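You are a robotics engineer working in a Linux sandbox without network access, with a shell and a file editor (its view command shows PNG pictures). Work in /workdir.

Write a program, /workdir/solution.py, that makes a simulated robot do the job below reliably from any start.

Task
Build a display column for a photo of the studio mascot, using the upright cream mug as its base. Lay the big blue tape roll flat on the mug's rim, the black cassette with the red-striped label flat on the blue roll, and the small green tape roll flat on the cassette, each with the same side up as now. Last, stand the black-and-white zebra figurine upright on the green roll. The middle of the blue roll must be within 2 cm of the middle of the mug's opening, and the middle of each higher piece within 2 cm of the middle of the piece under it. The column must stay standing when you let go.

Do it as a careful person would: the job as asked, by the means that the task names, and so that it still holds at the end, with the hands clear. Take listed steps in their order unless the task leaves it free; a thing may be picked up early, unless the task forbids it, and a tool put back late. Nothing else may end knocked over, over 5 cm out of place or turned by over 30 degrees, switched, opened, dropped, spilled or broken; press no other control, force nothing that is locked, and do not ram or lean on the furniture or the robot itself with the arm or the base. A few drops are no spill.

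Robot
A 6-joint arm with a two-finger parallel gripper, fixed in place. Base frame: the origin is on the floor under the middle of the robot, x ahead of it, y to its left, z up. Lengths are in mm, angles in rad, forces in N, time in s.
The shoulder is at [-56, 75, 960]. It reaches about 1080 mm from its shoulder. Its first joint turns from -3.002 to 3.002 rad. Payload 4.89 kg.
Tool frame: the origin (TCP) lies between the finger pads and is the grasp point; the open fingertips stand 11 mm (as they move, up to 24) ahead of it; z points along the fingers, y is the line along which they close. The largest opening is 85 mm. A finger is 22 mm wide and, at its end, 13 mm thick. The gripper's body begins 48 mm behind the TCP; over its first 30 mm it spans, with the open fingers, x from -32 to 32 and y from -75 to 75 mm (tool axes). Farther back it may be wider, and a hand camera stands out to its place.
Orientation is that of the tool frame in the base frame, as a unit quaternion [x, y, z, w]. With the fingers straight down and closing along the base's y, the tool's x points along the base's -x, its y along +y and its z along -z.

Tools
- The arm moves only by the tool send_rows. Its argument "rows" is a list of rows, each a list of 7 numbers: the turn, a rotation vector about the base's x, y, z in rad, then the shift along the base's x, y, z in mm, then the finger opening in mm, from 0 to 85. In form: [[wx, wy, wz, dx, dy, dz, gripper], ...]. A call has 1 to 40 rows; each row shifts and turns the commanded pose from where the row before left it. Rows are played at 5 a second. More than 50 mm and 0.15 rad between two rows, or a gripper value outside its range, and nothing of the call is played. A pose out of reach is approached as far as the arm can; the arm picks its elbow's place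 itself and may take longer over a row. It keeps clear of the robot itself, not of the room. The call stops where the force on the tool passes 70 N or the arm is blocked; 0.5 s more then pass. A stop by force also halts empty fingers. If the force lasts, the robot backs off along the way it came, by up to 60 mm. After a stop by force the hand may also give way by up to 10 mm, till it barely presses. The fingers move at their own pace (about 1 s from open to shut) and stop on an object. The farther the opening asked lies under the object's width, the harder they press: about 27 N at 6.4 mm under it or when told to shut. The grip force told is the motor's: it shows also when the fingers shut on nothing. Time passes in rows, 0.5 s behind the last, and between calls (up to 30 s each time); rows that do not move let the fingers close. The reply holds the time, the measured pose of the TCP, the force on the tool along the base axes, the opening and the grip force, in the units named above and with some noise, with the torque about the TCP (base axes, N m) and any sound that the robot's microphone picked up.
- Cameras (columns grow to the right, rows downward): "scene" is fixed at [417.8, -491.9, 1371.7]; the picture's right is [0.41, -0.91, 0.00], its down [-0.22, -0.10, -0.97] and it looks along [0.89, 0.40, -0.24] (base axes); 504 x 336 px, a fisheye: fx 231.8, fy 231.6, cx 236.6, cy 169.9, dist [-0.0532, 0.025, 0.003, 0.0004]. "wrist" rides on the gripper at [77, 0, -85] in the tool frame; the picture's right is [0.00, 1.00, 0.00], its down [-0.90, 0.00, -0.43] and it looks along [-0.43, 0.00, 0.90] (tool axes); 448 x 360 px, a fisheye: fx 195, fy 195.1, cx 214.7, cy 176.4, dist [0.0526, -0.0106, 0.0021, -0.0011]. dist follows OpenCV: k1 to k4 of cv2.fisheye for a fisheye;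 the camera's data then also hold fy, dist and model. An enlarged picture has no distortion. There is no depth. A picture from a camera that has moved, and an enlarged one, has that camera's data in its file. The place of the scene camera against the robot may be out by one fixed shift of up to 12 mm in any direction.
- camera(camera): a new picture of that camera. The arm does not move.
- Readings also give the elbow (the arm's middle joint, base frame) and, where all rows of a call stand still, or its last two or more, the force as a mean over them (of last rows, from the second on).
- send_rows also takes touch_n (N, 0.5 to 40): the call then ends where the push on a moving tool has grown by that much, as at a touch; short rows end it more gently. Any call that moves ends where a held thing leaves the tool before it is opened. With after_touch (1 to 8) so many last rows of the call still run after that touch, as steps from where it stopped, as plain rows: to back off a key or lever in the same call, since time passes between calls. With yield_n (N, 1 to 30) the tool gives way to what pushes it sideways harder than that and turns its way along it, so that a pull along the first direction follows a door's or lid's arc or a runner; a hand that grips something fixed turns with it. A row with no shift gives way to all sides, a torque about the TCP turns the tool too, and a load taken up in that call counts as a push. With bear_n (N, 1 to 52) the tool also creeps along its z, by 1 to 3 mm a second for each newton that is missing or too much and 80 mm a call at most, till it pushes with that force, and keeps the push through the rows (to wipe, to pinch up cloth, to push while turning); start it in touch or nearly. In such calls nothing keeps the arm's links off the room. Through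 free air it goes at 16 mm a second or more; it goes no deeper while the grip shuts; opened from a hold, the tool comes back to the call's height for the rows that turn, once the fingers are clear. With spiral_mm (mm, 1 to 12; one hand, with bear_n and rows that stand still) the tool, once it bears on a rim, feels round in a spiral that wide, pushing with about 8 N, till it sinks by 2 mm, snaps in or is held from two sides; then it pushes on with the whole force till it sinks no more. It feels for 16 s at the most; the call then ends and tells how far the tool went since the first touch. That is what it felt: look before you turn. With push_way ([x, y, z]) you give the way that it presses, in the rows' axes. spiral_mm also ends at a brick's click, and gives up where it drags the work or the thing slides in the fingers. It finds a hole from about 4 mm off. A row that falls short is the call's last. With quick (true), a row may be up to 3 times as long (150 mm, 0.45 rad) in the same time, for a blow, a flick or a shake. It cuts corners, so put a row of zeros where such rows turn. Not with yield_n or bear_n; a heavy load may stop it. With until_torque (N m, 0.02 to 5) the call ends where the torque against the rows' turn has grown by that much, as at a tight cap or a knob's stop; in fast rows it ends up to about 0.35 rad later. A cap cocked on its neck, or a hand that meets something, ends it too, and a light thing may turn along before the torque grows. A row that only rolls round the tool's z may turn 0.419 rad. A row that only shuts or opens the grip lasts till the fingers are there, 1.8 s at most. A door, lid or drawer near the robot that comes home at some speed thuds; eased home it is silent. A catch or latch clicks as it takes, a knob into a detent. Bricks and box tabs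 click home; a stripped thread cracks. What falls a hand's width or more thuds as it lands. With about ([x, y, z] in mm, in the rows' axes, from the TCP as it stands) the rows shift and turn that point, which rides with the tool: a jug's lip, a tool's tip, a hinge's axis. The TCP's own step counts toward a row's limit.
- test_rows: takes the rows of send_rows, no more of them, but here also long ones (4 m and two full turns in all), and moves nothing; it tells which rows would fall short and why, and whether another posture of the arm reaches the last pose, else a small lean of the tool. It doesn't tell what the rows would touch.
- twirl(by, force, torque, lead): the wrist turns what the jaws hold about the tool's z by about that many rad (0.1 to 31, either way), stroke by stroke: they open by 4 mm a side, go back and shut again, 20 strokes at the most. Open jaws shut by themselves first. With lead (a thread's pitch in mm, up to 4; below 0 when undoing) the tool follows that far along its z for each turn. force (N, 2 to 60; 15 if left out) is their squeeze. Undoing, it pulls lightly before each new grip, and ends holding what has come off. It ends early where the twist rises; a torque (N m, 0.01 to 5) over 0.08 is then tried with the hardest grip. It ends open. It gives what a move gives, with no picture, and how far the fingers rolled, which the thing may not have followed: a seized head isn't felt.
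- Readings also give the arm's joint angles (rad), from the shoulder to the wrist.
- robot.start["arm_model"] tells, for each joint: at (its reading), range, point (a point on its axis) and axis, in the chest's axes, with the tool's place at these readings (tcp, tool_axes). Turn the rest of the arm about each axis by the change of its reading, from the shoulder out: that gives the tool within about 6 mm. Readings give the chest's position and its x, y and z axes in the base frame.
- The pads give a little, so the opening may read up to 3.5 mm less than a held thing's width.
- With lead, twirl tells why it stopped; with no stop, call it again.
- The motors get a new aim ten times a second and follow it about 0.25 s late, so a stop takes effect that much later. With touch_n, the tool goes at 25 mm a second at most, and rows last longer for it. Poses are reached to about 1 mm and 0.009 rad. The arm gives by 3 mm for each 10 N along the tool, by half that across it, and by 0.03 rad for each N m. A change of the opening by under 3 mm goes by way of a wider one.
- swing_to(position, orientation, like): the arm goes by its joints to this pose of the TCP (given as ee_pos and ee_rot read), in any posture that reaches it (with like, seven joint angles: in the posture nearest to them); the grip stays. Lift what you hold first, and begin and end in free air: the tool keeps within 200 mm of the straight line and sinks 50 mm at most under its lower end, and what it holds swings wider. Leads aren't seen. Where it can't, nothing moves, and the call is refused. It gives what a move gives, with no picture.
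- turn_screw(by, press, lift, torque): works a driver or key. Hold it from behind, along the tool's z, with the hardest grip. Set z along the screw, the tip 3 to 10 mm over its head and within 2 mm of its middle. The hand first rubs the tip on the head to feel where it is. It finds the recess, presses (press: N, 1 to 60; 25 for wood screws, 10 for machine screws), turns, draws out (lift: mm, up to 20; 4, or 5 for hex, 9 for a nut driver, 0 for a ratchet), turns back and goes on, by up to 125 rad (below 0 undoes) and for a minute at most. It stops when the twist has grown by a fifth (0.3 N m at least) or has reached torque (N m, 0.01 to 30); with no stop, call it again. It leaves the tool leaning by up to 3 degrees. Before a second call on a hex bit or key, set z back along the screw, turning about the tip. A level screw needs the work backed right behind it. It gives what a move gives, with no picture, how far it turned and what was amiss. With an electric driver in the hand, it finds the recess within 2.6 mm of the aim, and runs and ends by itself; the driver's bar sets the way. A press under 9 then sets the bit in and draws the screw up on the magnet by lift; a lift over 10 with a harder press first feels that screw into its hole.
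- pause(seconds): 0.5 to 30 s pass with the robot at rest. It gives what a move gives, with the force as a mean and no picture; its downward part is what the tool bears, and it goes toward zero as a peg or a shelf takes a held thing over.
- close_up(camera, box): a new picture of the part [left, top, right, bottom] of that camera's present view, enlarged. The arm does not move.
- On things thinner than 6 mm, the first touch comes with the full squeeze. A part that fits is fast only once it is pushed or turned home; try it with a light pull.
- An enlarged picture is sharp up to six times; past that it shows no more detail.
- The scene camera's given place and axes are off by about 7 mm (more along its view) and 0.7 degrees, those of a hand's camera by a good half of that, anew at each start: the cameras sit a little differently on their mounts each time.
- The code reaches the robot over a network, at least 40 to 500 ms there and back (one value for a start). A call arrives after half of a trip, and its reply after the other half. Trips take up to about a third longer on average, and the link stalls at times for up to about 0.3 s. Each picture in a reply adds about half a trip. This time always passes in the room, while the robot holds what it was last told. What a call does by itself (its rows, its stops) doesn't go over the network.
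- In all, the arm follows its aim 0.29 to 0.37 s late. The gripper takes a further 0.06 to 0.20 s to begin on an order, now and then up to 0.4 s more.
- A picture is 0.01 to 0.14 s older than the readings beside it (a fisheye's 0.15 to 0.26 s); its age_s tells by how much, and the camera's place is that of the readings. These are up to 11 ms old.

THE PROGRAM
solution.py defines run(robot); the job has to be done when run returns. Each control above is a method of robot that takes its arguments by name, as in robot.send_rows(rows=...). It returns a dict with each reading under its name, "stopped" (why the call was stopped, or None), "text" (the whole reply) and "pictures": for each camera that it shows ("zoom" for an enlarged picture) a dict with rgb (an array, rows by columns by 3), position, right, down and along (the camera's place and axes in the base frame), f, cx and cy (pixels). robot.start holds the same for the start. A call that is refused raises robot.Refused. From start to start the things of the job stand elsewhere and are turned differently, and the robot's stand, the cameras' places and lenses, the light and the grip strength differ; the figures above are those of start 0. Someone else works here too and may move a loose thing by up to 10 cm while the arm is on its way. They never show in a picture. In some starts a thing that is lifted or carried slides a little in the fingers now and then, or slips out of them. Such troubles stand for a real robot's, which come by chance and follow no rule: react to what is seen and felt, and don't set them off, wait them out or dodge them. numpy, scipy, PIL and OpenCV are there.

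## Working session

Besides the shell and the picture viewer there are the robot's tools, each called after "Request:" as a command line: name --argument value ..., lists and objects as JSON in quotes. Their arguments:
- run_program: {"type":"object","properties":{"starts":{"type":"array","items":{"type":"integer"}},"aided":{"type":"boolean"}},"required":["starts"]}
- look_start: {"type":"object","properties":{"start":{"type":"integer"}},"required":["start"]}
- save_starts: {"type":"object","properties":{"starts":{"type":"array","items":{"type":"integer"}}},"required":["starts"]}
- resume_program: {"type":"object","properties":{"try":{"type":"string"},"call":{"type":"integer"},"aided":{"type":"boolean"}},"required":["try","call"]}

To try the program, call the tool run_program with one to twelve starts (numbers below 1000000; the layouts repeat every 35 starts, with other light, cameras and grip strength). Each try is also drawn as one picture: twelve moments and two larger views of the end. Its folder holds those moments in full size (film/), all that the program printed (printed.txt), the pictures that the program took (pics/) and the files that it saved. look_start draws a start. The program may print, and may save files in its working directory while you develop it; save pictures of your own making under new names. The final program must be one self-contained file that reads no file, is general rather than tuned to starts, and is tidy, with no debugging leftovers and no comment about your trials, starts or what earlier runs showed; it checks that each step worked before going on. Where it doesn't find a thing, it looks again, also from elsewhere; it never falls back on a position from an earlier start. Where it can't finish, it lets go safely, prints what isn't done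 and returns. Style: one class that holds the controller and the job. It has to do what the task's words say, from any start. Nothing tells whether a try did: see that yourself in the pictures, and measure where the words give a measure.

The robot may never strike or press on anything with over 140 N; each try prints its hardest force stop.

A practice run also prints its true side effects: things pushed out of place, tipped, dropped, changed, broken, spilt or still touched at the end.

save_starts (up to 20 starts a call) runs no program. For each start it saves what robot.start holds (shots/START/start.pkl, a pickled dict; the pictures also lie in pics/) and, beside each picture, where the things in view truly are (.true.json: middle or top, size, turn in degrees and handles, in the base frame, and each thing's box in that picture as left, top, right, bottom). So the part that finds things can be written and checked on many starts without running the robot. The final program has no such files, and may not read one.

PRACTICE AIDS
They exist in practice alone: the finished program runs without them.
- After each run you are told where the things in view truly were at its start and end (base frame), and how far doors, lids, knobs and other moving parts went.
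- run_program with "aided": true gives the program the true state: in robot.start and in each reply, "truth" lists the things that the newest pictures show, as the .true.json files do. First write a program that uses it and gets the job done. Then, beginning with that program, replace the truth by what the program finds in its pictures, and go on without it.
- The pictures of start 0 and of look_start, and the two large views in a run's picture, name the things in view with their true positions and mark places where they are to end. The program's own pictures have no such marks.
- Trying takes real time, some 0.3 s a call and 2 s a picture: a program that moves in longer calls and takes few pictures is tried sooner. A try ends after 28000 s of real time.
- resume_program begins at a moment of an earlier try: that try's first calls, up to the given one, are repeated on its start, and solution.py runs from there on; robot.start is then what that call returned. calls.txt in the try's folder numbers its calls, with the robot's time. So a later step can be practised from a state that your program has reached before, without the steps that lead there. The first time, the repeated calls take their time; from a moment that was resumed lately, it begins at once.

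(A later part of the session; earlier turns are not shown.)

```bash
cd /workdir; ls; wc -l src/*.py; cat src/00_head.py src/10_geometry.py src/20_motion.py
```

```text
dev
pics
pose.pkl
runs
shots
solution.py
src
start0
tab.py
tab.txt
tab2.py
tab3.py
  138 src/00_head.py
  219 src/10_geometry.py
  172 src/20_motion.py
   71 src/30_camera.py
   72 src/40_marks.py
  177 src/50_finding.py
  250 src/55_looking.py
  370 src/60_handling.py
  114 src/70_job.py
 1583 total
"""Builds the mascot column: blue roll, cassette, green roll and zebra, stacked on the mug.

The hand camera finds the desk and the things on it. Every move is checked beforehand against a box
model of the furniture, every piece is measured again in the fingers, set down by touch and looked at.
Lengths are in mm and angles in rad. Poses are 4 x 4 matrices in the base frame.
"""
import functools
import itertools

import cv2
import numpy as np
from scipy.ndimage import gaussian_filter1d, median_filter
from scipy.optimize import least_squares
from scipy.sparse.csgraph import dijkstra
from scipy.spatial.transform import Rotation

UP = np.array([0.0, 0.0, 1.0])
DESK_TOP = 800.0
TOLERANCE = {"blue roll": 6, "cassette": 6, "green roll": 6, "zebra": 8.5}  # how far off its seat it may be left
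HOVER = {"blue roll": 14, "cassette": 14, "green roll": 14, "zebra": 28}  # how far over its seat it is measured again
NO_WAY = "no free way"

# The furniture in the desk's own frame (origin under its front left corner, x to the back, y to the left):
# middle x, y, length, width, turn in degrees, foot, top.
FURNITURE = {
    "wall": (825, -1250, 50, 3800, 0, 0, 2500),
    "desk": (350, -800, 700, 1600, 0, 770, 800),
    "piano": (110, -930, 280, 1210, 0, 660, 745),
    "shelf": (480, -725, 380, 1450, 0, 953, 972),
    "left post": (482, -9, 375, 18, 0, 800, 953),
    "middle post": (520, -500, 300, 30, 0, 800, 953),
    "rack": (585, -262, 170, 485, 0, 800, 930),
    "preamps": (502, -1205, 335, 450, 0, 800, 953),
    "recorder": (238, -67, 104, 100, -78, 800, 896),
    "interface": (281, -538, 164, 170, -91, 800, 860),
    "controller": (300, -805, 220, 340, 0, 800, 905),
    "keyboard": (130, -839, 115, 422, 0, 800, 817),
    "trackball": (162, -1135, 245, 100, 0, 800, 858),
    "synth": (215, -1428, 190, 445, 0, 800, 885),
    "synth keys": (62, -1428, 115, 445, 0, 800, 850),
    "left block": (442, -131, 397, 260, -62, 972, 1064),
    "left speaker": (487, -130, 330, 246, -68, 1064, 1304),
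    "left top speaker": (453, -121, 382, 220, -64, 1304, 1519),
    "right block": (507, -1336, 397, 260, 62, 972, 1064),
    "right speaker": (540, -1410, 330, 246, 58, 1064, 1304),
    "right top speaker": (505, -1400, 390, 230, 60, 1304, 1519),
    "screen": (472, -748, 55, 652, 0, 1025, 1470),
    "shelf clutter": (470, -730, 280, 470, 0, 972, 1005),
    "direct box": (327, -1040, 124, 76, -95, 972, 1013),
    "side table": (-675, -1950, 1350, 600, 0, 720, 750),
    "lamp shade": (240, 490, 150, 280, 0, 1170, 1360),
    "lamp pole": (260, 583, 40, 40, 0, 0, 1300),
}

# The robot's own mast and the room in which its head turns, as prisms in the base frame: middle, half sizes, corner radius.
MAST = [((-97, -168, 1100), (0, 0, 400), 33.0), ((-97, -168, 1525), (0, 0, 53), 96.0)]

# The things as prisms in their own frames (origin in the middle of the foot): middle, half sizes, corner radius.
SOLIDS = {
    "mug": [((0, 0, 47.5), (0, 0, 47.5), 39.0), ((0, 0, 52), (0, 0, 36), 77.0)],
    "blue roll": [((0, 0, 12.5), (0, 0, 12.5), 56.0)],
    "cassette": [((0, 0, 4.5), (50, 32, 4.5), 0.0)],
    "green roll": [((0, 0, 9.5), (0, 0, 9.5), 31.0)],
    "zebra": [((0, 0, 22), (2, 0, 22), 23.0), ((12, 0, 65), (24, 2, 22), 12.0)],
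}
HEIGHT = {"mug": 95, "blue roll": 25, "cassette": 9, "green roll": 19, "zebra": 87}
ORDER = list(HEIGHT)
ROLLS = ("blue roll", "green roll")
TURN_STEP = {"cassette": 0.13, "zebra": 0.17}  # for the search of things that are not round

# A fit is believed if more than this share of the marks in view, and more than this number, lie on their edges.
GOOD_FIT = {"mug": (0.55, 19), "blue roll": (0.55, 20), "cassette": (0.67, 38), "green roll": (0.55, 15),
            "zebra": (0.65, 35)}

# A piece turned over in its place, about its x axis and about its y axis.
UPTURNED = {name: np.array([[[side, 0, 0, 0], [0, -side, 0, 0], [0, 0, -1, height], [0, 0, 0, 1]] for side in (1, -1)])
            for name, height in HEIGHT.items()}

# The zebra stands on the origin and faces along x. Its neck's sections (z, middle x, radius), its head's
# (x, middle z, radius), and their stripes: the width, then points as degrees round and mm along.
NECK = [(0, 0.5, 23.2), (13.6, 0.8, 21.9), (27.3, -1.4, 17.9), (41, -3, 15.1), (52.7, -3.9, 12.4), (62.4, -3.9, 7.8)]
HEAD = [(2, 56, 13.2), (9.7, 54.6, 14.9), (17.5, 52.8, 14.6), (25.4, 48.3, 12.2), (33.2, 42.6, 9.6)]
ZEBRA_BALLS = np.array([(x, 0, z, r) for z, x, r in NECK] + [(x, 0, z, r) for x, z, r in HEAD] + [(38, 0, 40, 12)])
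NECK_STRIPES = [
    (3.4, [(0, 19.5), (15, 21), (27, 26.3), (33, 32.2), (38, 39)]),
    (2.2, [(0, 9.2), (20, 10.7), (38, 16.6), (52, 24.4), (60, 34), (65, 47)]),
    (2.9, [(25, 2.8), (50, 9.7), (70, 17.5), (84, 28.3), (96, 42), (104, 55.5)]),
    (2.4, [(56, 2.8), (80, 13.1), (101, 25.3), (118, 37), (133, 49.7), (150, 54.6)]),
    (3.2, [(80, 2.8), (100, 11.7), (120, 21), (142, 29.7), (162, 34.6)]),
    (2.4, [(100, 2.4), (120, 9.7), (140, 16.1), (165, 21)]),
    (3.2, [(130, 2.8), (145, 6.3), (160, 8.7), (180, 9.2)]),
]
HEAD_STRIPES = [
    (2.2, [(0, 8.8), (60, 8.8), (95, 7.8), (130, 7.8)]),
    (2.2, [(0, 15.3), (160, 15.3)]),
    (2.0, [(0, 22), (70, 22.1), (140, 23.4), (180, 24.9)]),
    (1.8, [(0, 26.8), (70, 27.8), (120, 31.2)]),
]

# In the desk's frame: the lamp's bulb, and where things may lie (x range, y range, height).
LAMP = (235, 425, 1244)
FREE_DESK = ((10, 480), (-640, -10), DESK_TOP)
BOX_TOP = ((280, 376), (-1110, -970), 1013)
SHELF_TOP = ((300, 480), (-1220, -930), 972)

# Weights on the logs of red, green and blue. Each gives about 1 across an edge out of such a colour.
BRIGHT, BLUE, GREEN, RED, PALE = np.array([[0.4, 0.4, 0.4], [-0.6, 0, 0.6], [-0.8, 1.6, -0.8], [1.4, -1.4, 0], [-2, 0, 2]])

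# How far a fit may move a pose: shifts and turns along its own axes, or along the tool's for a held piece.
ON_TABLE = np.array([15, 15, 0, 0, 0, 0.2])
LOOSE = np.array([6, 6, 6, 0.1, 0.1, 0.1])
IN_HAND = np.array([3, 1.5, 3, 0.03, 0.1, 0.03])
SMALL_SLIDE, LARGE_SLIDE = (4, 0.5, 4, 0.02, 0.1, 0.02), (11, 1.5, 11, 0.14, 0.35, 0.14)
MOUNT_SPREAD = np.array([3, 3, 4, 0.006, 0.006, 0.006])

# The arm: upper arm, forearm, the wrist's offset beside the arm's plane, wrist link, wrist to TCP.
UPPER_ARM, FOREARM, WRIST_SIDE, WRIST_LINK, HAND_LENGTH = 425.0, 392.0, 134.0, 100.0, 242.1
REACH = 1118  # from the shoulder to the farthest thing that the fingertips can still grip


class ColumnBuilder:
    def __init__(self, robot):
        self.robot = robot
        self.reading = robot.start
        model = robot.start["arm_model"]
        self.base = np.add(model["point"][0], robot.start["chest position"])
        self.limits = np.delete(model["range"], 2, axis=0)
        self.mount = np.linalg.inv(self.tool()) @ self.camera_pose(robot.start["pictures"]["wrist"])
        self.mount_error = np.zeros(6)
        self.grip = 85.0
        self.desk = None
        self.places = {}
        self.column = ["mug"]
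        self.held = None
        self.width = 0.0
        self.fallen = set()
        self.marks = self.make_marks()
        self.random = np.random.default_rng(0)

    # ---- Geometry

    @staticmethod
    def frame(position, turn=0.0):
        """Level poses, turned about the vertical."""
        pose = np.tile(np.eye(4), np.broadcast_shapes(np.shape(position)[:-1], np.shape(turn)) + (1, 1))
        pose[..., 0, 0] = pose[..., 1, 1] = np.cos(turn)
        pose[..., 1, 0], pose[..., 0, 1], pose[..., :3, 3] = np.sin(turn), -np.sin(turn), position
        return pose

    @staticmethod
    def grid(*axes):
        """Every combination of the values, a row each."""
        return np.stack(np.meshgrid(*axes, indexing="ij"), -1).reshape(-1, len(axes)).astype(float)

    @staticmethod
    def turn_of(pose):
        return np.arctan2(pose[1, 0], pose[0, 0])

    @staticmethod
    def apply(pose, points):
        return np.asarray(points) @ np.swapaxes(pose[..., :3, :3], -1, -2) + (
            pose[..., :3, 3] if pose.ndim == 2 else pose[..., None, :3, 3])

    @staticmethod
    def nudge(six):
        """The pose for a shift and a rotation vector."""
        pose = np.tile(np.eye(4), six.shape[:-1] + (1, 1))
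        pose[..., :3, :3], pose[..., :3, 3] = Rotation.from_rotvec(six[..., 3:]).as_matrix(), six[..., :3]
        return pose

    @staticmethod
    def shifted(pose, by):
        pose = pose.copy()
        pose[..., :3, 3] += by
        return pose

    @staticmethod
    def hand_pose(position, heading, tilt):
        """Fingers down, leaning by tilt towards heading; they close along a level line across that heading."""
        heading, tilt = np.broadcast_arrays(heading, tilt)
        pose = np.zeros(heading.shape + (4, 4))
        pose[..., :3, 1] = np.stack([-np.sin(heading), np.cos(heading), 0 * tilt], -1)
        pose[..., :3, 2] = np.stack([np.sin(tilt) * np.cos(heading), np.sin(tilt) * np.sin(heading), -np.cos(tilt)], -1)
        pose[..., :3, 0] = np.cross(pose[..., :3, 1], pose[..., :3, 2])
        pose[..., :3, 3], pose[..., 3, 3] = position, 1
        return pose

    def tool(self):
        pose = np.eye(4)
        pose[:3, :3], pose[:3, 3] = Rotation.from_quat(self.reading["ee_rot"]).as_matrix(), self.reading["ee_pos"]
        return pose

    def joints(self):
        return np.delete(self.reading["joint angles"], 2)

    # ---- The arm's shape and its clearance

    def forward(self, joints):
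        """Tool poses and the centres of balls that cover the arm, for an array of joint angles."""
        swing, lift, bend, pitch, side, roll = np.moveaxis(joints, -1, 0)[..., None]
        ahead = np.concatenate([np.cos(swing), np.sin(swing), 0 * swing], -1)
        beside = np.cross(UP, ahead)
        elbow = self.base + UPPER_ARM * (np.sin(lift) * ahead + np.cos(lift) * UP)
        wrist = elbow + FOREARM * (np.sin(lift + bend) * ahead + np.cos(lift + bend) * UP)
        lean = lift + bend - pitch
        link = np.cos(lean) * ahead - np.sin(lean) * UP
        z = np.sin(side) * np.cross(link, -beside) + np.cos(side) * beside
        x = -np.cos(roll) * link - np.sin(roll) * np.cross(z, link)
        knuckle = wrist + WRIST_SIDE * beside
        root = knuckle + WRIST_LINK * link
        pose = np.zeros(joints.shape[:-1] + (4, 4))
        pose[..., :3, :] = np.stack([x, np.cross(z, x), z, root + HAND_LENGTH * z], -1)
        pose[..., 3, 3] = 1
        balls = [(self.base + 138 * beside + k * (elbow - self.base), 68) for k in np.linspace(0, 1, 7)]
        balls += [(elbow + k * beside, 68) for k in (0, 70, 165)]
        balls += [(elbow + 7 * beside + k * (wrist - elbow), 46) for k in np.linspace(0.15, 1, 10)]
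        balls += [(wrist + k * beside, 46) for k in (-25, 40, 70, 100)]
        balls += [(knuckle + k * link, 45) for k in (-32, 0, 33, 66)]
        balls += [(root + k * z, 43) for k in (-36, -10, 15, 40, 65, 90, 115)]
        return pose, np.stack([b[0] for b in balls], -2), np.array([b[1] for b in balls])

    def inverse(self, poses, posture=1):
        """Joint angles for an array of tool poses, and which poses can be reached. The elbow is up.
        In posture -1 the wrist is flipped, so that it lies above a leaning hand."""
        x, z = poses[..., :3, 0], poses[..., :3, 2]
        root = poses[..., :3, 3] - HAND_LENGTH * z - self.base
        radius = np.maximum(np.hypot(root[..., 0], root[..., 1]), WRIST_SIDE)
        swing = np.arctan2(root[..., 1], root[..., 0]) - np.arcsin(WRIST_SIDE / radius)
        ahead = np.stack([np.cos(swing), np.sin(swing), 0 * swing], -1)
        beside = np.cross(UP, ahead)
        side = posture * np.arccos(np.clip(np.sum(z * beside, -1), -0.999, 0.999))
        link = np.cross(z, beside) / np.sin(side)[..., None]
        wrist = root - WRIST_LINK * link
        out, high = np.sum(wrist * ahead, -1), wrist[..., 2]
        cosine = (out ** 2 + high ** 2 - UPPER_ARM ** 2 - FOREARM ** 2) / (2 * UPPER_ARM * FOREARM)
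        bend = np.arccos(np.clip(cosine, -1, 1))
        lift = np.arctan2(out, high) - np.arctan2(FOREARM * np.sin(bend), UPPER_ARM + FOREARM * np.cos(bend))
        pitch = lift + bend - np.arctan2(-link[..., 2], np.sum(link * ahead, -1))
        roll = np.arctan2(-np.sum(x * np.cross(z, link), -1), -np.sum(x * link, -1))
        joints = np.stack([swing, lift, bend, pitch, side, roll], -1)
        within = np.all((joints > self.limits[:, 0] + 0.04) & (joints < self.limits[:, 1] - 0.04), -1)
        return joints, within & (np.abs(np.sin(side)) > 0.35) & (radius > 230)

    @staticmethod
    def tip_length(opening):
        """How far the fingertips stand ahead of the TCP."""
        return np.sqrt(57.15 ** 2 - (opening / 2 - 5.1) ** 2) - 32.6

    def hand_parts(self, opening, spacing=10):
        """Points on the surface of each part of the hand, in the tool's frame. The first four are the fingertips."""
        def box(*spans):
            grid = self.grid(*[np.linspace(low, high, int(abs(high - low) / spacing) + 2) for low, high in spans])
            return grid[np.any(np.isclose(grid[..., None], spans), axis=(1, 2))]

        def link(section, start, end):
            return np.concatenate([section + [0, *joint] for joint in np.linspace(start, end, 5)])

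        half, tip = opening / 2, self.tip_length(opening)
        ball = box((-8, 8), (-8, 8), (-8, 8))
        ball *= 8 / np.linalg.norm(ball, axis=1, keepdims=True)
        side = [box((-11, 11), (half, half + 7.5), (tip - 37, tip)),
                box((-11, 11), (half + 7.5, half + 13), (tip - 37, tip - 5)),
                box((-12, 12), (half, half + 28), (tip - 56, tip - 39)),
                link(ball, (33, -81), (half + 29, tip - 35 - opening / 8)),
                link(box((-20, 20), (-7, 7), (-7, 7)), (13, -81), (half + 5, tip - 44))]
        angles, z = self.grid(np.arange(24) * np.pi / 12, (-128, -113, -98)).T
        collar = np.stack([53 * np.cos(angles), 53 * np.sin(angles), z], -1)
        camera = self.apply(self.mount, box((-17, 17), (-15, 15), (-30, 0)))
        return [part * [1, sign, 1] for part in side for sign in (1, -1)] + [
            box((-22, 22), (-38, 38), (-100, -46)), box((-54, 32), (-18, 18), (-123, -78)), collar,
            box((38, 75), (-8, 8), (-128, -105)), camera]

    def obstacles(self, without=()):
        """Upright prisms with rounded corners: pose, half sizes, corner radius."""
        found = [(self.desk @ self.frame([x, y, (foot + top) / 2], np.radians(turn)),
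                  np.array([length, width, top - foot]) / 2, 0.0)
                 for name, (x, y, length, width, turn, foot, top) in FURNITURE.items() if name not in without]
        for name, pose in self.places.items():
            if name not in without:
                found += self.prisms(SOLIDS[name], pose)
        return found

    def prisms(self, solids, pose):
        return [(pose @ self.frame(middle), np.array(half, float), radius) for middle, half, radius in solids]

    def gap(self, points, radii, obstacles, enough):
        """For each set of balls, the smallest distance to an obstacle; no more than enough."""
        middle = (points.min(-2) + points.max(-2)) / 2
        bound = (np.linalg.norm(points - middle[:, None], axis=-1) + radii).max(-1)
        smallest = np.full(len(points), float(enough))

        def distance(at, pose, half, radius):
            local = np.abs((at - pose[:3, 3]) @ pose[:3, :3]) - half
            flat = np.hypot(np.maximum(local[..., 0], 0), np.maximum(local[..., 1], 0)) - radius
            flat += np.minimum(np.maximum(local[..., 0], local[..., 1]), 0)
            return (np.hypot(np.maximum(flat, 0), np.maximum(local[..., 2], 0))
                    + np.minimum(np.maximum(flat, local[..., 2]), 0))

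        for obstacle in obstacles:
            near = distance(middle, *obstacle) - bound < smallest
            if near.any():
                smallest[near] = np.minimum(smallest[near], (distance(points[near], *obstacle) - radii).min(-1))
        return smallest

    def landing(self, name, pose):
        """Where a thing that falls straight down from a pose comes to lie flat, with the same side up."""
        under = [other for other in self.column if ORDER.index(other) < ORDER.index(name)]
        solids = self.obstacles(ORDER)
        for other in under:
            solids += self.prisms(SOLIDS[other][:1], self.places[other])
        heights = np.arange(round(self.span(name, pose)[0]) + 8, DESK_TOP - 1, -1)
        drop = self.grid([pose[0, 3]], [pose[1, 3]], heights)
        height = drop[self.gap(drop[:, None], 0, solids, 1) < 0.5, 2].max(initial=DESK_TOP)
        level = self.frame([*pose[:2, 3], height], self.turn_of(pose))
        return level @ UPTURNED[name][0] if self.is_upturned(name, pose) else level

    def radius(self, name):
        return np.linalg.norm(self.outline(name)[:, :2], axis=1).max()

    def span(self, name, pose):
        """The heights of a thing's lowest and highest points."""
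        heights = self.apply(pose, self.outline(name))[:, 2]
        return heights.min(), heights.max()

    @staticmethod
    def is_askew(pose):
        return abs(pose[2, 2]) < 0.993

    @staticmethod
    def is_upturned(name, pose):
        return name != "zebra" and pose[2, 2] < -0.2

    def apart(self, name, first, second):
        """How far apart two poses of a thing are; a round thing's turn does not count."""
        points = self.outline(name) if name in TURN_STEP else np.zeros((1, 3))
        return np.linalg.norm(self.apply(first - second, points), axis=1).max()

    def clearance(self, joints, opening=None, touched=(), enough=40, laden=True):
        """Room around the arm, the hand and what it holds, for each row of joint angles. The fingertips and the
        held piece may meet the things named as touched, and the hand may close round the first of these.
        Room to the mast counts threefold, since the robot keeps clear of that by itself."""
        poses, balls, radii = self.forward(joints)
        parts = self.hand_parts(self.reading["opening"] if opening is None else opening, 15)
        tips = parts[:4] + ([self.apply(self.held[1], self.outline(self.held[0]))] if self.held and laden else [])
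        return np.min([3 * self.gap(balls, radii.max(), self.prisms(MAST, np.eye(4)), enough),
                       self.gap(balls, radii, self.obstacles(), enough),
                       self.gap(self.apply(poses, np.concatenate(parts[4:])), 0, self.obstacles(touched[:1]), enough),
                       self.gap(self.apply(poses, np.concatenate(tips)), 0, self.obstacles(touched), enough)], 0)

    @staticmethod
    def outline(name, margin=0, levels=(-1, 1)):
        """Points around the feet and the tops of a thing's solids, in its own frame."""
        angles = np.linspace(0, 2 * np.pi, 24, endpoint=False) + 0.1
        round_ = np.stack([np.cos(angles), np.sin(angles), 0 * angles], -1)
        square = np.clip(2 * round_, -1, 1)
        return np.concatenate([middle + (square + level * UP) * half + (radius + margin) * round_ for level in levels
                               for middle, half, radius in SOLIDS[name][:1 if name == "mug" else 2]])

    # ---- Moving

    def send(self, poses, settle=2, **options):
        """Leads the tool from where it is through poses, a row each. Returns why it was stopped, if it was."""
        poses = [self.tool(), *poses]
        rows = [[*Rotation.from_matrix(b[:3, :3] @ a[:3, :3].T).as_rotvec().tolist(),
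                 *(b - a)[:3, 3].tolist(), self.grip] for a, b in zip(poses, poses[1:])]
        rows += [[0, 0, 0, 0, 0, 0, self.grip]] * settle
        for first in range(0, len(rows), 40):
            self.reading = self.robot.send_rows(rows=rows[first:first + 40], **options)
            if self.held and self.reading["opening"] < 0.4 * self.width:
                name = self.held[0]
                self.held, self.places[name] = None, self.landing(name, self.tool() @ self.held[1])
                self.fallen.add(name)
                raise InterruptedError(f"the {name} slipped out of the fingers")
            if self.reading["stopped"]:
                return self.reading["stopped"]
            if "out of reach" in self.reading["text"] and np.linalg.norm((poses[-1] - self.tool())[:3, 3]) > 4:
                return NO_WAY
        return None

    @staticmethod
    def line(start, end, step):
        """Poses along the straight way from start (left out) to end."""
        turn = Rotation.from_matrix(end[:3, :3] @ start[:3, :3].T).as_rotvec()
        count = int(max(np.linalg.norm((end - start)[:3, 3]) / step, np.linalg.norm(turn) * 300 / step)) + 1
        shares = np.linspace(0, 1, count + 1)[1:]
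        poses = start + shares[:, None, None] * (end - start)
        poses[:, :3, :3] = Rotation.from_rotvec(shares[:, None] * turn).as_matrix() @ start[:3, :3]
        return poses

    def slide(self, pose, step=15, exact=False, **options):
        """A straight move; if exact, what is missed is made up for."""
        stopped = self.send(self.line(self.tool(), pose, step), **options)
        for _ in range(3 if exact else 0):
            if stopped or np.linalg.norm((pose - self.tool())[:3, 3]) < 0.7:
                break
            stopped = self.send(self.line(self.tool(), pose, step), **options)
        return stopped

    def set_grip(self, opening):
        self.grip = float(opening)
        self.send([], settle=3)

    def joint_line(self, start, end, step):
        """Joint angles from start (left out) to end, about step mm apart at the tool."""
        poses = self.forward(np.linspace(start, end, 33))[0]
        shift = np.linalg.norm(np.diff(poses[:, :3, 3], axis=0), axis=1)
        turn = Rotation.from_matrix(poses[1:, :3, :3] @ np.swapaxes(poses[:-1, :3, :3], 1, 2)).magnitude()
        count = int(32 * max(shift.max(), 270 * turn.max()) / step) + 1
        return np.linspace(start, end, count + 1)[1:]

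    def route(self, start, goal, margin=28):
        """Joint-space waypoints from start to goal that keep the margin, or what the two ends allow near them."""
        nodes = np.array([start, goal])
        ends, end_room = self.forward(nodes)[0][:, :3, 3], np.maximum(self.clearance(nodes) - 2, 0)

        def roomy(joints):
            places = self.forward(joints)[0][:, :3, 3]
            needed = (end_room + 0.1 * np.linalg.norm(places[:, None] - ends, axis=-1)).min(1)
            off_base = np.linalg.norm((places - self.base)[:, :2], axis=1) > 290
            return off_base & (self.clearance(joints) >= np.minimum(margin, needed))

        @functools.cache
        def free(a, b):
            return roomy(self.joint_line(nodes[a], nodes[b], 12)).all()

        if free(0, 1):
            return [goal]
        count = 1200
        shares = self.random.uniform(-0.5, 1.5, (count, 1)).clip(0, 1).repeat(6, 1)
        shares[::3, 0] = self.random.uniform(0, 1, count // 3)
        offsets = self.random.uniform(30, 330, (count, 1)) * self.random.uniform([-1, -0.6, -0.1], [0.1, 0.6, 1], (count, 3))
        poses = self.shifted(self.forward(start + shares * (goal - start))[0], offsets @ self.desk[:3, :3].T)
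        vias, reached = self.inverse(poses, np.sign(goal[4]))
        nodes = np.concatenate([nodes, vias[reached][roomy(vias[reached])]])
        costs = np.sum(((nodes[:, None] - nodes) * [6, 5, 3, 2, 2, 1]) ** 2, -1) + 0.1
        for _ in range(40):
            towards_goal = dijkstra(costs, indices=1, return_predecessors=True)[1]
            path = [0]
            while path[-1] != 1:
                path.append(towards_goal[path[-1]])
            blocked = [step for step in itertools.pairwise(path) if not free(*step)]
            if not blocked:
                short = [0]
                while short[-1] != 1:
                    short.append(next(node for node in reversed(path) if free(short[-1], node)))
                return list(nodes[short[1:]])
            for a, b in blocked:
                costs[a, b] = costs[b, a] = 1e9
        return None

    def lookout(self, heading):
        """A tool pose high up, near the robot and clear of its mast, from which the camera sees along a heading."""
        bearing = np.clip(heading, -0.75, 0.6)
        return self.hand_pose(self.base + [390 * np.cos(bearing), 390 * np.sin(bearing), 340], heading, 0.3)

    def travel(self, pose, posture=1):
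        """Goes through free air to a pose. Returns why it did not get there, if it did not."""
        if np.sign(self.joints()[4]) != posture:
            stopped = self.flip_wrist(posture)
            if stopped:
                return stopped
        goal, reached = self.inverse(pose, posture)
        return self.drive(goal) if reached else NO_WAY

    def lift_clear(self):
        """Lifts the hand out of a tight spot, slanting away from whatever stands close."""
        headings, slants = self.grid(np.arange(12) * np.pi / 6, (0, 0.45, 0.9, 1.2)).T
        back = -self.hand_pose(0 * UP, headings, slants)[:, None, :3, 2]
        ways = self.frame(np.cumsum([3, 4, 5, 7, 8, 9, 10, 10])[:, None] * back) @ self.tool()
        joints, reached = self.inverse(ways, np.sign(self.joints()[4]))
        room = self.clearance(joints.reshape(-1, 6), enough=20).reshape(reached.shape)
        self.send(ways[np.argmax(np.where(reached, room, -20).mean(1) - slants)])

    def drive(self, goal):
        """Goes through free air to joint angles of the same posture. Returns why it did not, if it did not."""
        for _ in range(2):
            if self.clearance(self.joints()[None])[0] < 1:
                self.lift_clear()
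        waypoints = self.route(self.joints(), goal)
        if waypoints is None:
            return NO_WAY
        way = np.concatenate([self.joint_line(a, b, 36) for a, b in itertools.pairwise([self.joints(), *waypoints])])
        return self.send(self.forward(way)[0], settle=3)

    def flip_wrist(self, posture):
        """Takes the wrist into its other posture, high above the desk. Returns why it did not, if it did not."""
        ways = []
        for heading in (0, -0.3, 0.3, -0.6):
            plain = self.inverse(self.lookout(heading))[0]
            ways.append(self.joint_line(*[np.array([*plain[:3], -0.6, -plain[4], 0]), plain][::posture], 36))
        way = max(ways, key=lambda way: self.clearance(way, enough=100).min())
        if self.clearance(way).min() < 30:
            return NO_WAY
        before, after = way[way[:, 4] * posture < -0.3], way[way[:, 4] * posture > 0.3]
        return (self.drive(before[0]) or self.send(self.forward(before[1:])[0]) or self.swing(after[0])
                or self.send(self.forward(after[1:])[0]))

    def swing(self, joints):
        pose = self.forward(joints)[0]
        self.reading = self.robot.swing_to(position=pose[:3, 3].tolist(), like=np.insert(joints, 2, 0).tolist(),
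                                           orientation=Rotation.from_matrix(pose[:3, :3]).as_quat().tolist())
        return self.reading["stopped"]

    def rank(self, ways, costs, opening=None, touched=(), least=4, posture=1):
        """Sorts ways (rows of tool poses) by their cost, the room along them and the arm's travel to them.
        Returns the numbers and the costs of those that can be reached with the least room.
        A held piece is taken to stay in the hand for the first two poses of a way."""
        joints, reached = self.inverse(ways, posture)
        numbers = np.flatnonzero(reached.all(1))
        room = np.full(len(ways), 35.0)
        for k in reversed(range(ways.shape[1])):
            if len(numbers):
                here = self.clearance(joints[numbers, k], opening, touched, 35, laden=k < 2)
                room[numbers] = np.minimum(room[numbers], here)
                numbers = numbers[room[numbers] >= least]
        first = joints[numbers, 0]
        costs = (costs[numbers] + 20 / room[numbers] + 0.12 * np.linalg.norm(first - self.joints(), axis=1)
                 + 0.15 * np.maximum(np.abs(first[:, 5]) - 1.6, 0) + np.maximum(0.6 - first[:, 2], 0))
        return numbers[costs.argsort()], np.sort(costs)

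    def go_to_any(self, poses, posture=1):
        """Goes to the first of the poses to which there is a way, and returns its number."""
        for number, pose in enumerate(poses[:8]):
            stopped = self.travel(pose, posture)
            if not stopped:
                return number
            if stopped != NO_WAY:
                raise InterruptedError(f"the arm was stopped on its way: {stopped}")
        return None
```

```bash
cd /workdir; cat src/30_camera.py src/40_marks.py
```

```text
    # ---- Pictures

    @staticmethod
    def camera_pose(picture):
        pose = np.eye(4)
        pose[:3] = np.column_stack([picture[key] for key in ("right", "down", "along", "position")])
        return pose

    def eye(self, picture, mount_error=None):
        """Where the hand camera truly was for a picture."""
        return self.camera_pose(picture) @ self.nudge(self.mount_error if mount_error is None else mount_error)

    @staticmethod
    def lens(picture, seen):
        """Pixels of points given in the camera's frame."""
        flat, depth = seen[..., :2], seen[..., 2:]
        if picture.get("model") == "fisheye":
            radius = np.linalg.norm(flat, axis=-1, keepdims=True) + 1e-9
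            angle = np.arctan2(radius, depth)
            flat = flat * (angle / radius * np.polyval(np.float32([*picture["dist"][::-1], 1]), angle ** 2))
        else:
            flat = flat / np.maximum(depth, 1e-3)
        return flat * np.float32([picture["f"], picture.get("fy", picture["f"])]) + np.float32(
            [picture["cx"], picture["cy"]])

    def project(self, picture, points, mount_error=None):
        return self.lens(picture, self.apply(np.linalg.inv(self.eye(picture, mount_error)), points))

    @staticmethod
    def sample(image, pixels):
        flat = np.clip(pixels, -50, 2000).astype(np.float32).reshape(len(pixels), -1, 2)
        return cv2.remap(image, flat, None, cv2.INTER_LINEAR).reshape(pixels.shape[:-1] + image.shape[2:])

    def prepare(self, picture):
        """Adds a picture's colours as floats and a mask of what is neither the hand nor the lens's rim."""
        height, width = picture["rgb"].shape[:2]
        clear = np.ones((height, width), np.float32)
        if picture.get("model") == "fisheye":
            rows, columns = np.indices((height, width))
            clear[np.hypot(columns - picture["cx"], rows - picture["cy"]) > 1.13 * picture["f"]] = 0
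        to_camera = np.linalg.inv(self.mount @ self.nudge(self.mount_error))
        for part in self.hand_parts(np.clip(self.reading["opening"], 0, 85))[:11]:
            seen = self.apply(to_camera, part)
            pixels = np.clip(self.lens(picture, seen[seen[:, 2] > 8]), -5000, 5000)
            cv2.fillConvexPoly(clear, cv2.convexHull(pixels.astype(np.int32)), 0)
        grow = 2 * int(picture["f"] * 0.015) + 1
        return dict(picture, colour=picture["rgb"] + np.float32(12), clear=cv2.erode(clear, np.ones((grow, grow))))

    @staticmethod
    def masked(name, picture):
        """For the mug, masks all that is blue or green, since that too is paler than the wood."""
        if name != "mug":
            return picture
        red, green, blue = cv2.split(cv2.GaussianBlur(picture["colour"], (0, 0), 1))
        plain = np.float32(np.maximum(green, blue) < 1.1 * red)
        return dict(picture, clear=picture["clear"] * cv2.erode(plain, np.ones((7, 7))))

    def look(self):
        return self.prepare(self.robot.camera(camera="wrist")["pictures"]["wrist"])

    def look_closely(self, points):
        """An enlarged picture that holds the points."""
        wide = self.robot.start["pictures"]["wrist"]
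        eye = self.tool() @ self.mount @ self.nudge(self.mount_error)
        pixels = self.lens(wide, self.apply(np.linalg.inv(eye), points))
        size = np.array(wide["rgb"].shape[1::-1])
        half = np.clip(np.ptp(pixels, axis=0).max() / 2 + 4, 36, 150)
        middle = np.clip((pixels.min(0) + pixels.max(0)) / 2, half, size - half)
        box = np.concatenate([middle - half, middle + half]).round().astype(int).tolist()
        return self.prepare(self.robot.close_up(camera="wrist", box=box)["pictures"]["zoom"])

    # ---- What the things look like

    def make_marks(self):
        """Points on each thing's colour edges, in its own frame. A mark has six rows: its place, the way along
        the edge, the way out across it, the normals of two faces (it shows where just one of them does) and
        the weights of the colour that lies inside."""
        def ring(radius, count):
            angles = np.arange(count) * 2 * np.pi / count
            out = np.stack([np.cos(angles), np.sin(angles), 0 * angles], -1)
            return radius * out, out

        def path(corners, spacing):
            """Points along a line through corners; outside is on its right."""
            points, out = [], []
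            for a, b in zip(np.insert(corners[:-1], 2, 0, axis=1), np.insert(corners[1:], 2, 0, axis=1)):
                length = np.linalg.norm(b - a)
                count = max(int(length / spacing), 1)
                points += [a + (b - a) * (k + 0.5) / count for k in range(count)]
                out += [np.cross(b - a, UP) / length] * count
            return np.array(points), np.array(out)

        def marks(*rows):
            return np.stack(np.broadcast_arrays(*rows), 1)

        def flat(shape, height, colour, face=UP):
            points, out = shape
            return marks(points + height * UP, np.cross(UP, out), out, face, 0 * UP, colour)

        def brim(shape, height, face, colour):
            points, out = shape
            return marks(points + height * UP, np.cross(UP, out), (out + face) / 2 ** 0.5, face, out, colour)

        def walled(shape, height, colour):
            return [brim(shape, height, UP, colour), brim(shape, 0, -UP, colour)]

        def roll(outer, core, height, colour):
            return [*walled(outer, height, colour), flat(core, height, -colour), flat(core, 0, -colour, -UP)]

        def oblong(half, low, high, spacing):
            return path([(-half, low), (half, low), (half, high), (-half, high), (-half, low)], spacing)

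        def stripes(sections, table, axes):
            along, middle, radius = np.transpose(sections)
            for (width, corners), side in itertools.product(table, (1, -1)):
                angle, at = (np.interp(np.linspace(0, len(corners) - 1, 200), range(len(corners)), values)
                             for values in np.transpose(corners))
                normal = np.stack([np.cos(np.radians(angle)), side * np.sin(np.radians(angle)), 0 * at], -1)
                points = np.interp(at, along, radius)[:, None] * normal + np.stack(
                    [np.interp(at, along, middle), 0 * at, at], -1)
                way = np.gradient(points, axis=0)
                steps = np.linalg.norm(way, axis=1)
                some = np.searchsorted(steps.cumsum(), np.arange(2, steps.sum(), 6))
                points, way, normal = (rows[some][:, axes] for rows in (points, way / steps[:, None], normal + 0.2 * UP))
                for out in (np.cross(way, normal), np.cross(normal, way)):
                    yield marks(points + width / 2 * out, way, 0.6 * out, normal, 0 * UP, -BRIGHT)

        mouth, shell = ring(35.5, 20), oblong(49.8, -31.8, 31.6, 7.8)
        keyboard = path([(80, -629), (67, -1050), (179, -1054), (192, -627), (80, -629)], 40)
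        found = {
            "desk": [flat(path([(170, 0), (0, 0), (0, -320)], 14), DESK_TOP, 2 * BRIGHT), flat(keyboard, 812, PALE),
                     flat(path([(200, -462), (197, -615)], 20), DESK_TOP, -BRIGHT),
                     flat(path([(214, -630), (208, -970)], 60), DESK_TOP, -BRIGHT)],
            "mug": [*walled(ring(39.4, 56), 94, PALE), brim((mouth[0], -mouth[1]), 94.5, UP, 2 * BRIGHT)],
            "blue roll": roll(ring(56, 48), ring(41, 40), 25, BLUE),
            "cassette": [brim(shell, 8.7, UP, 0.35 * PALE - BRIGHT), brim(shell, 0, -UP, 0.65 * PALE - 0.75 * BRIGHT),
                         flat(oblong(45.2, 15.2, 29.7, 6), 8.7, BRIGHT),
                         flat(oblong(45.2, -14.7, -2.5, 4), 8.7, RED + BRIGHT)],
            "green roll": roll(ring(31, 40), ring(20.2, 24), 19, GREEN),
            "zebra": [*stripes(NECK, NECK_STRIPES, [0, 1, 2]), *stripes(HEAD, HEAD_STRIPES, [2, 1, 0])],
        }
        return {name: np.concatenate(parts) for name, parts in found.items()}
```

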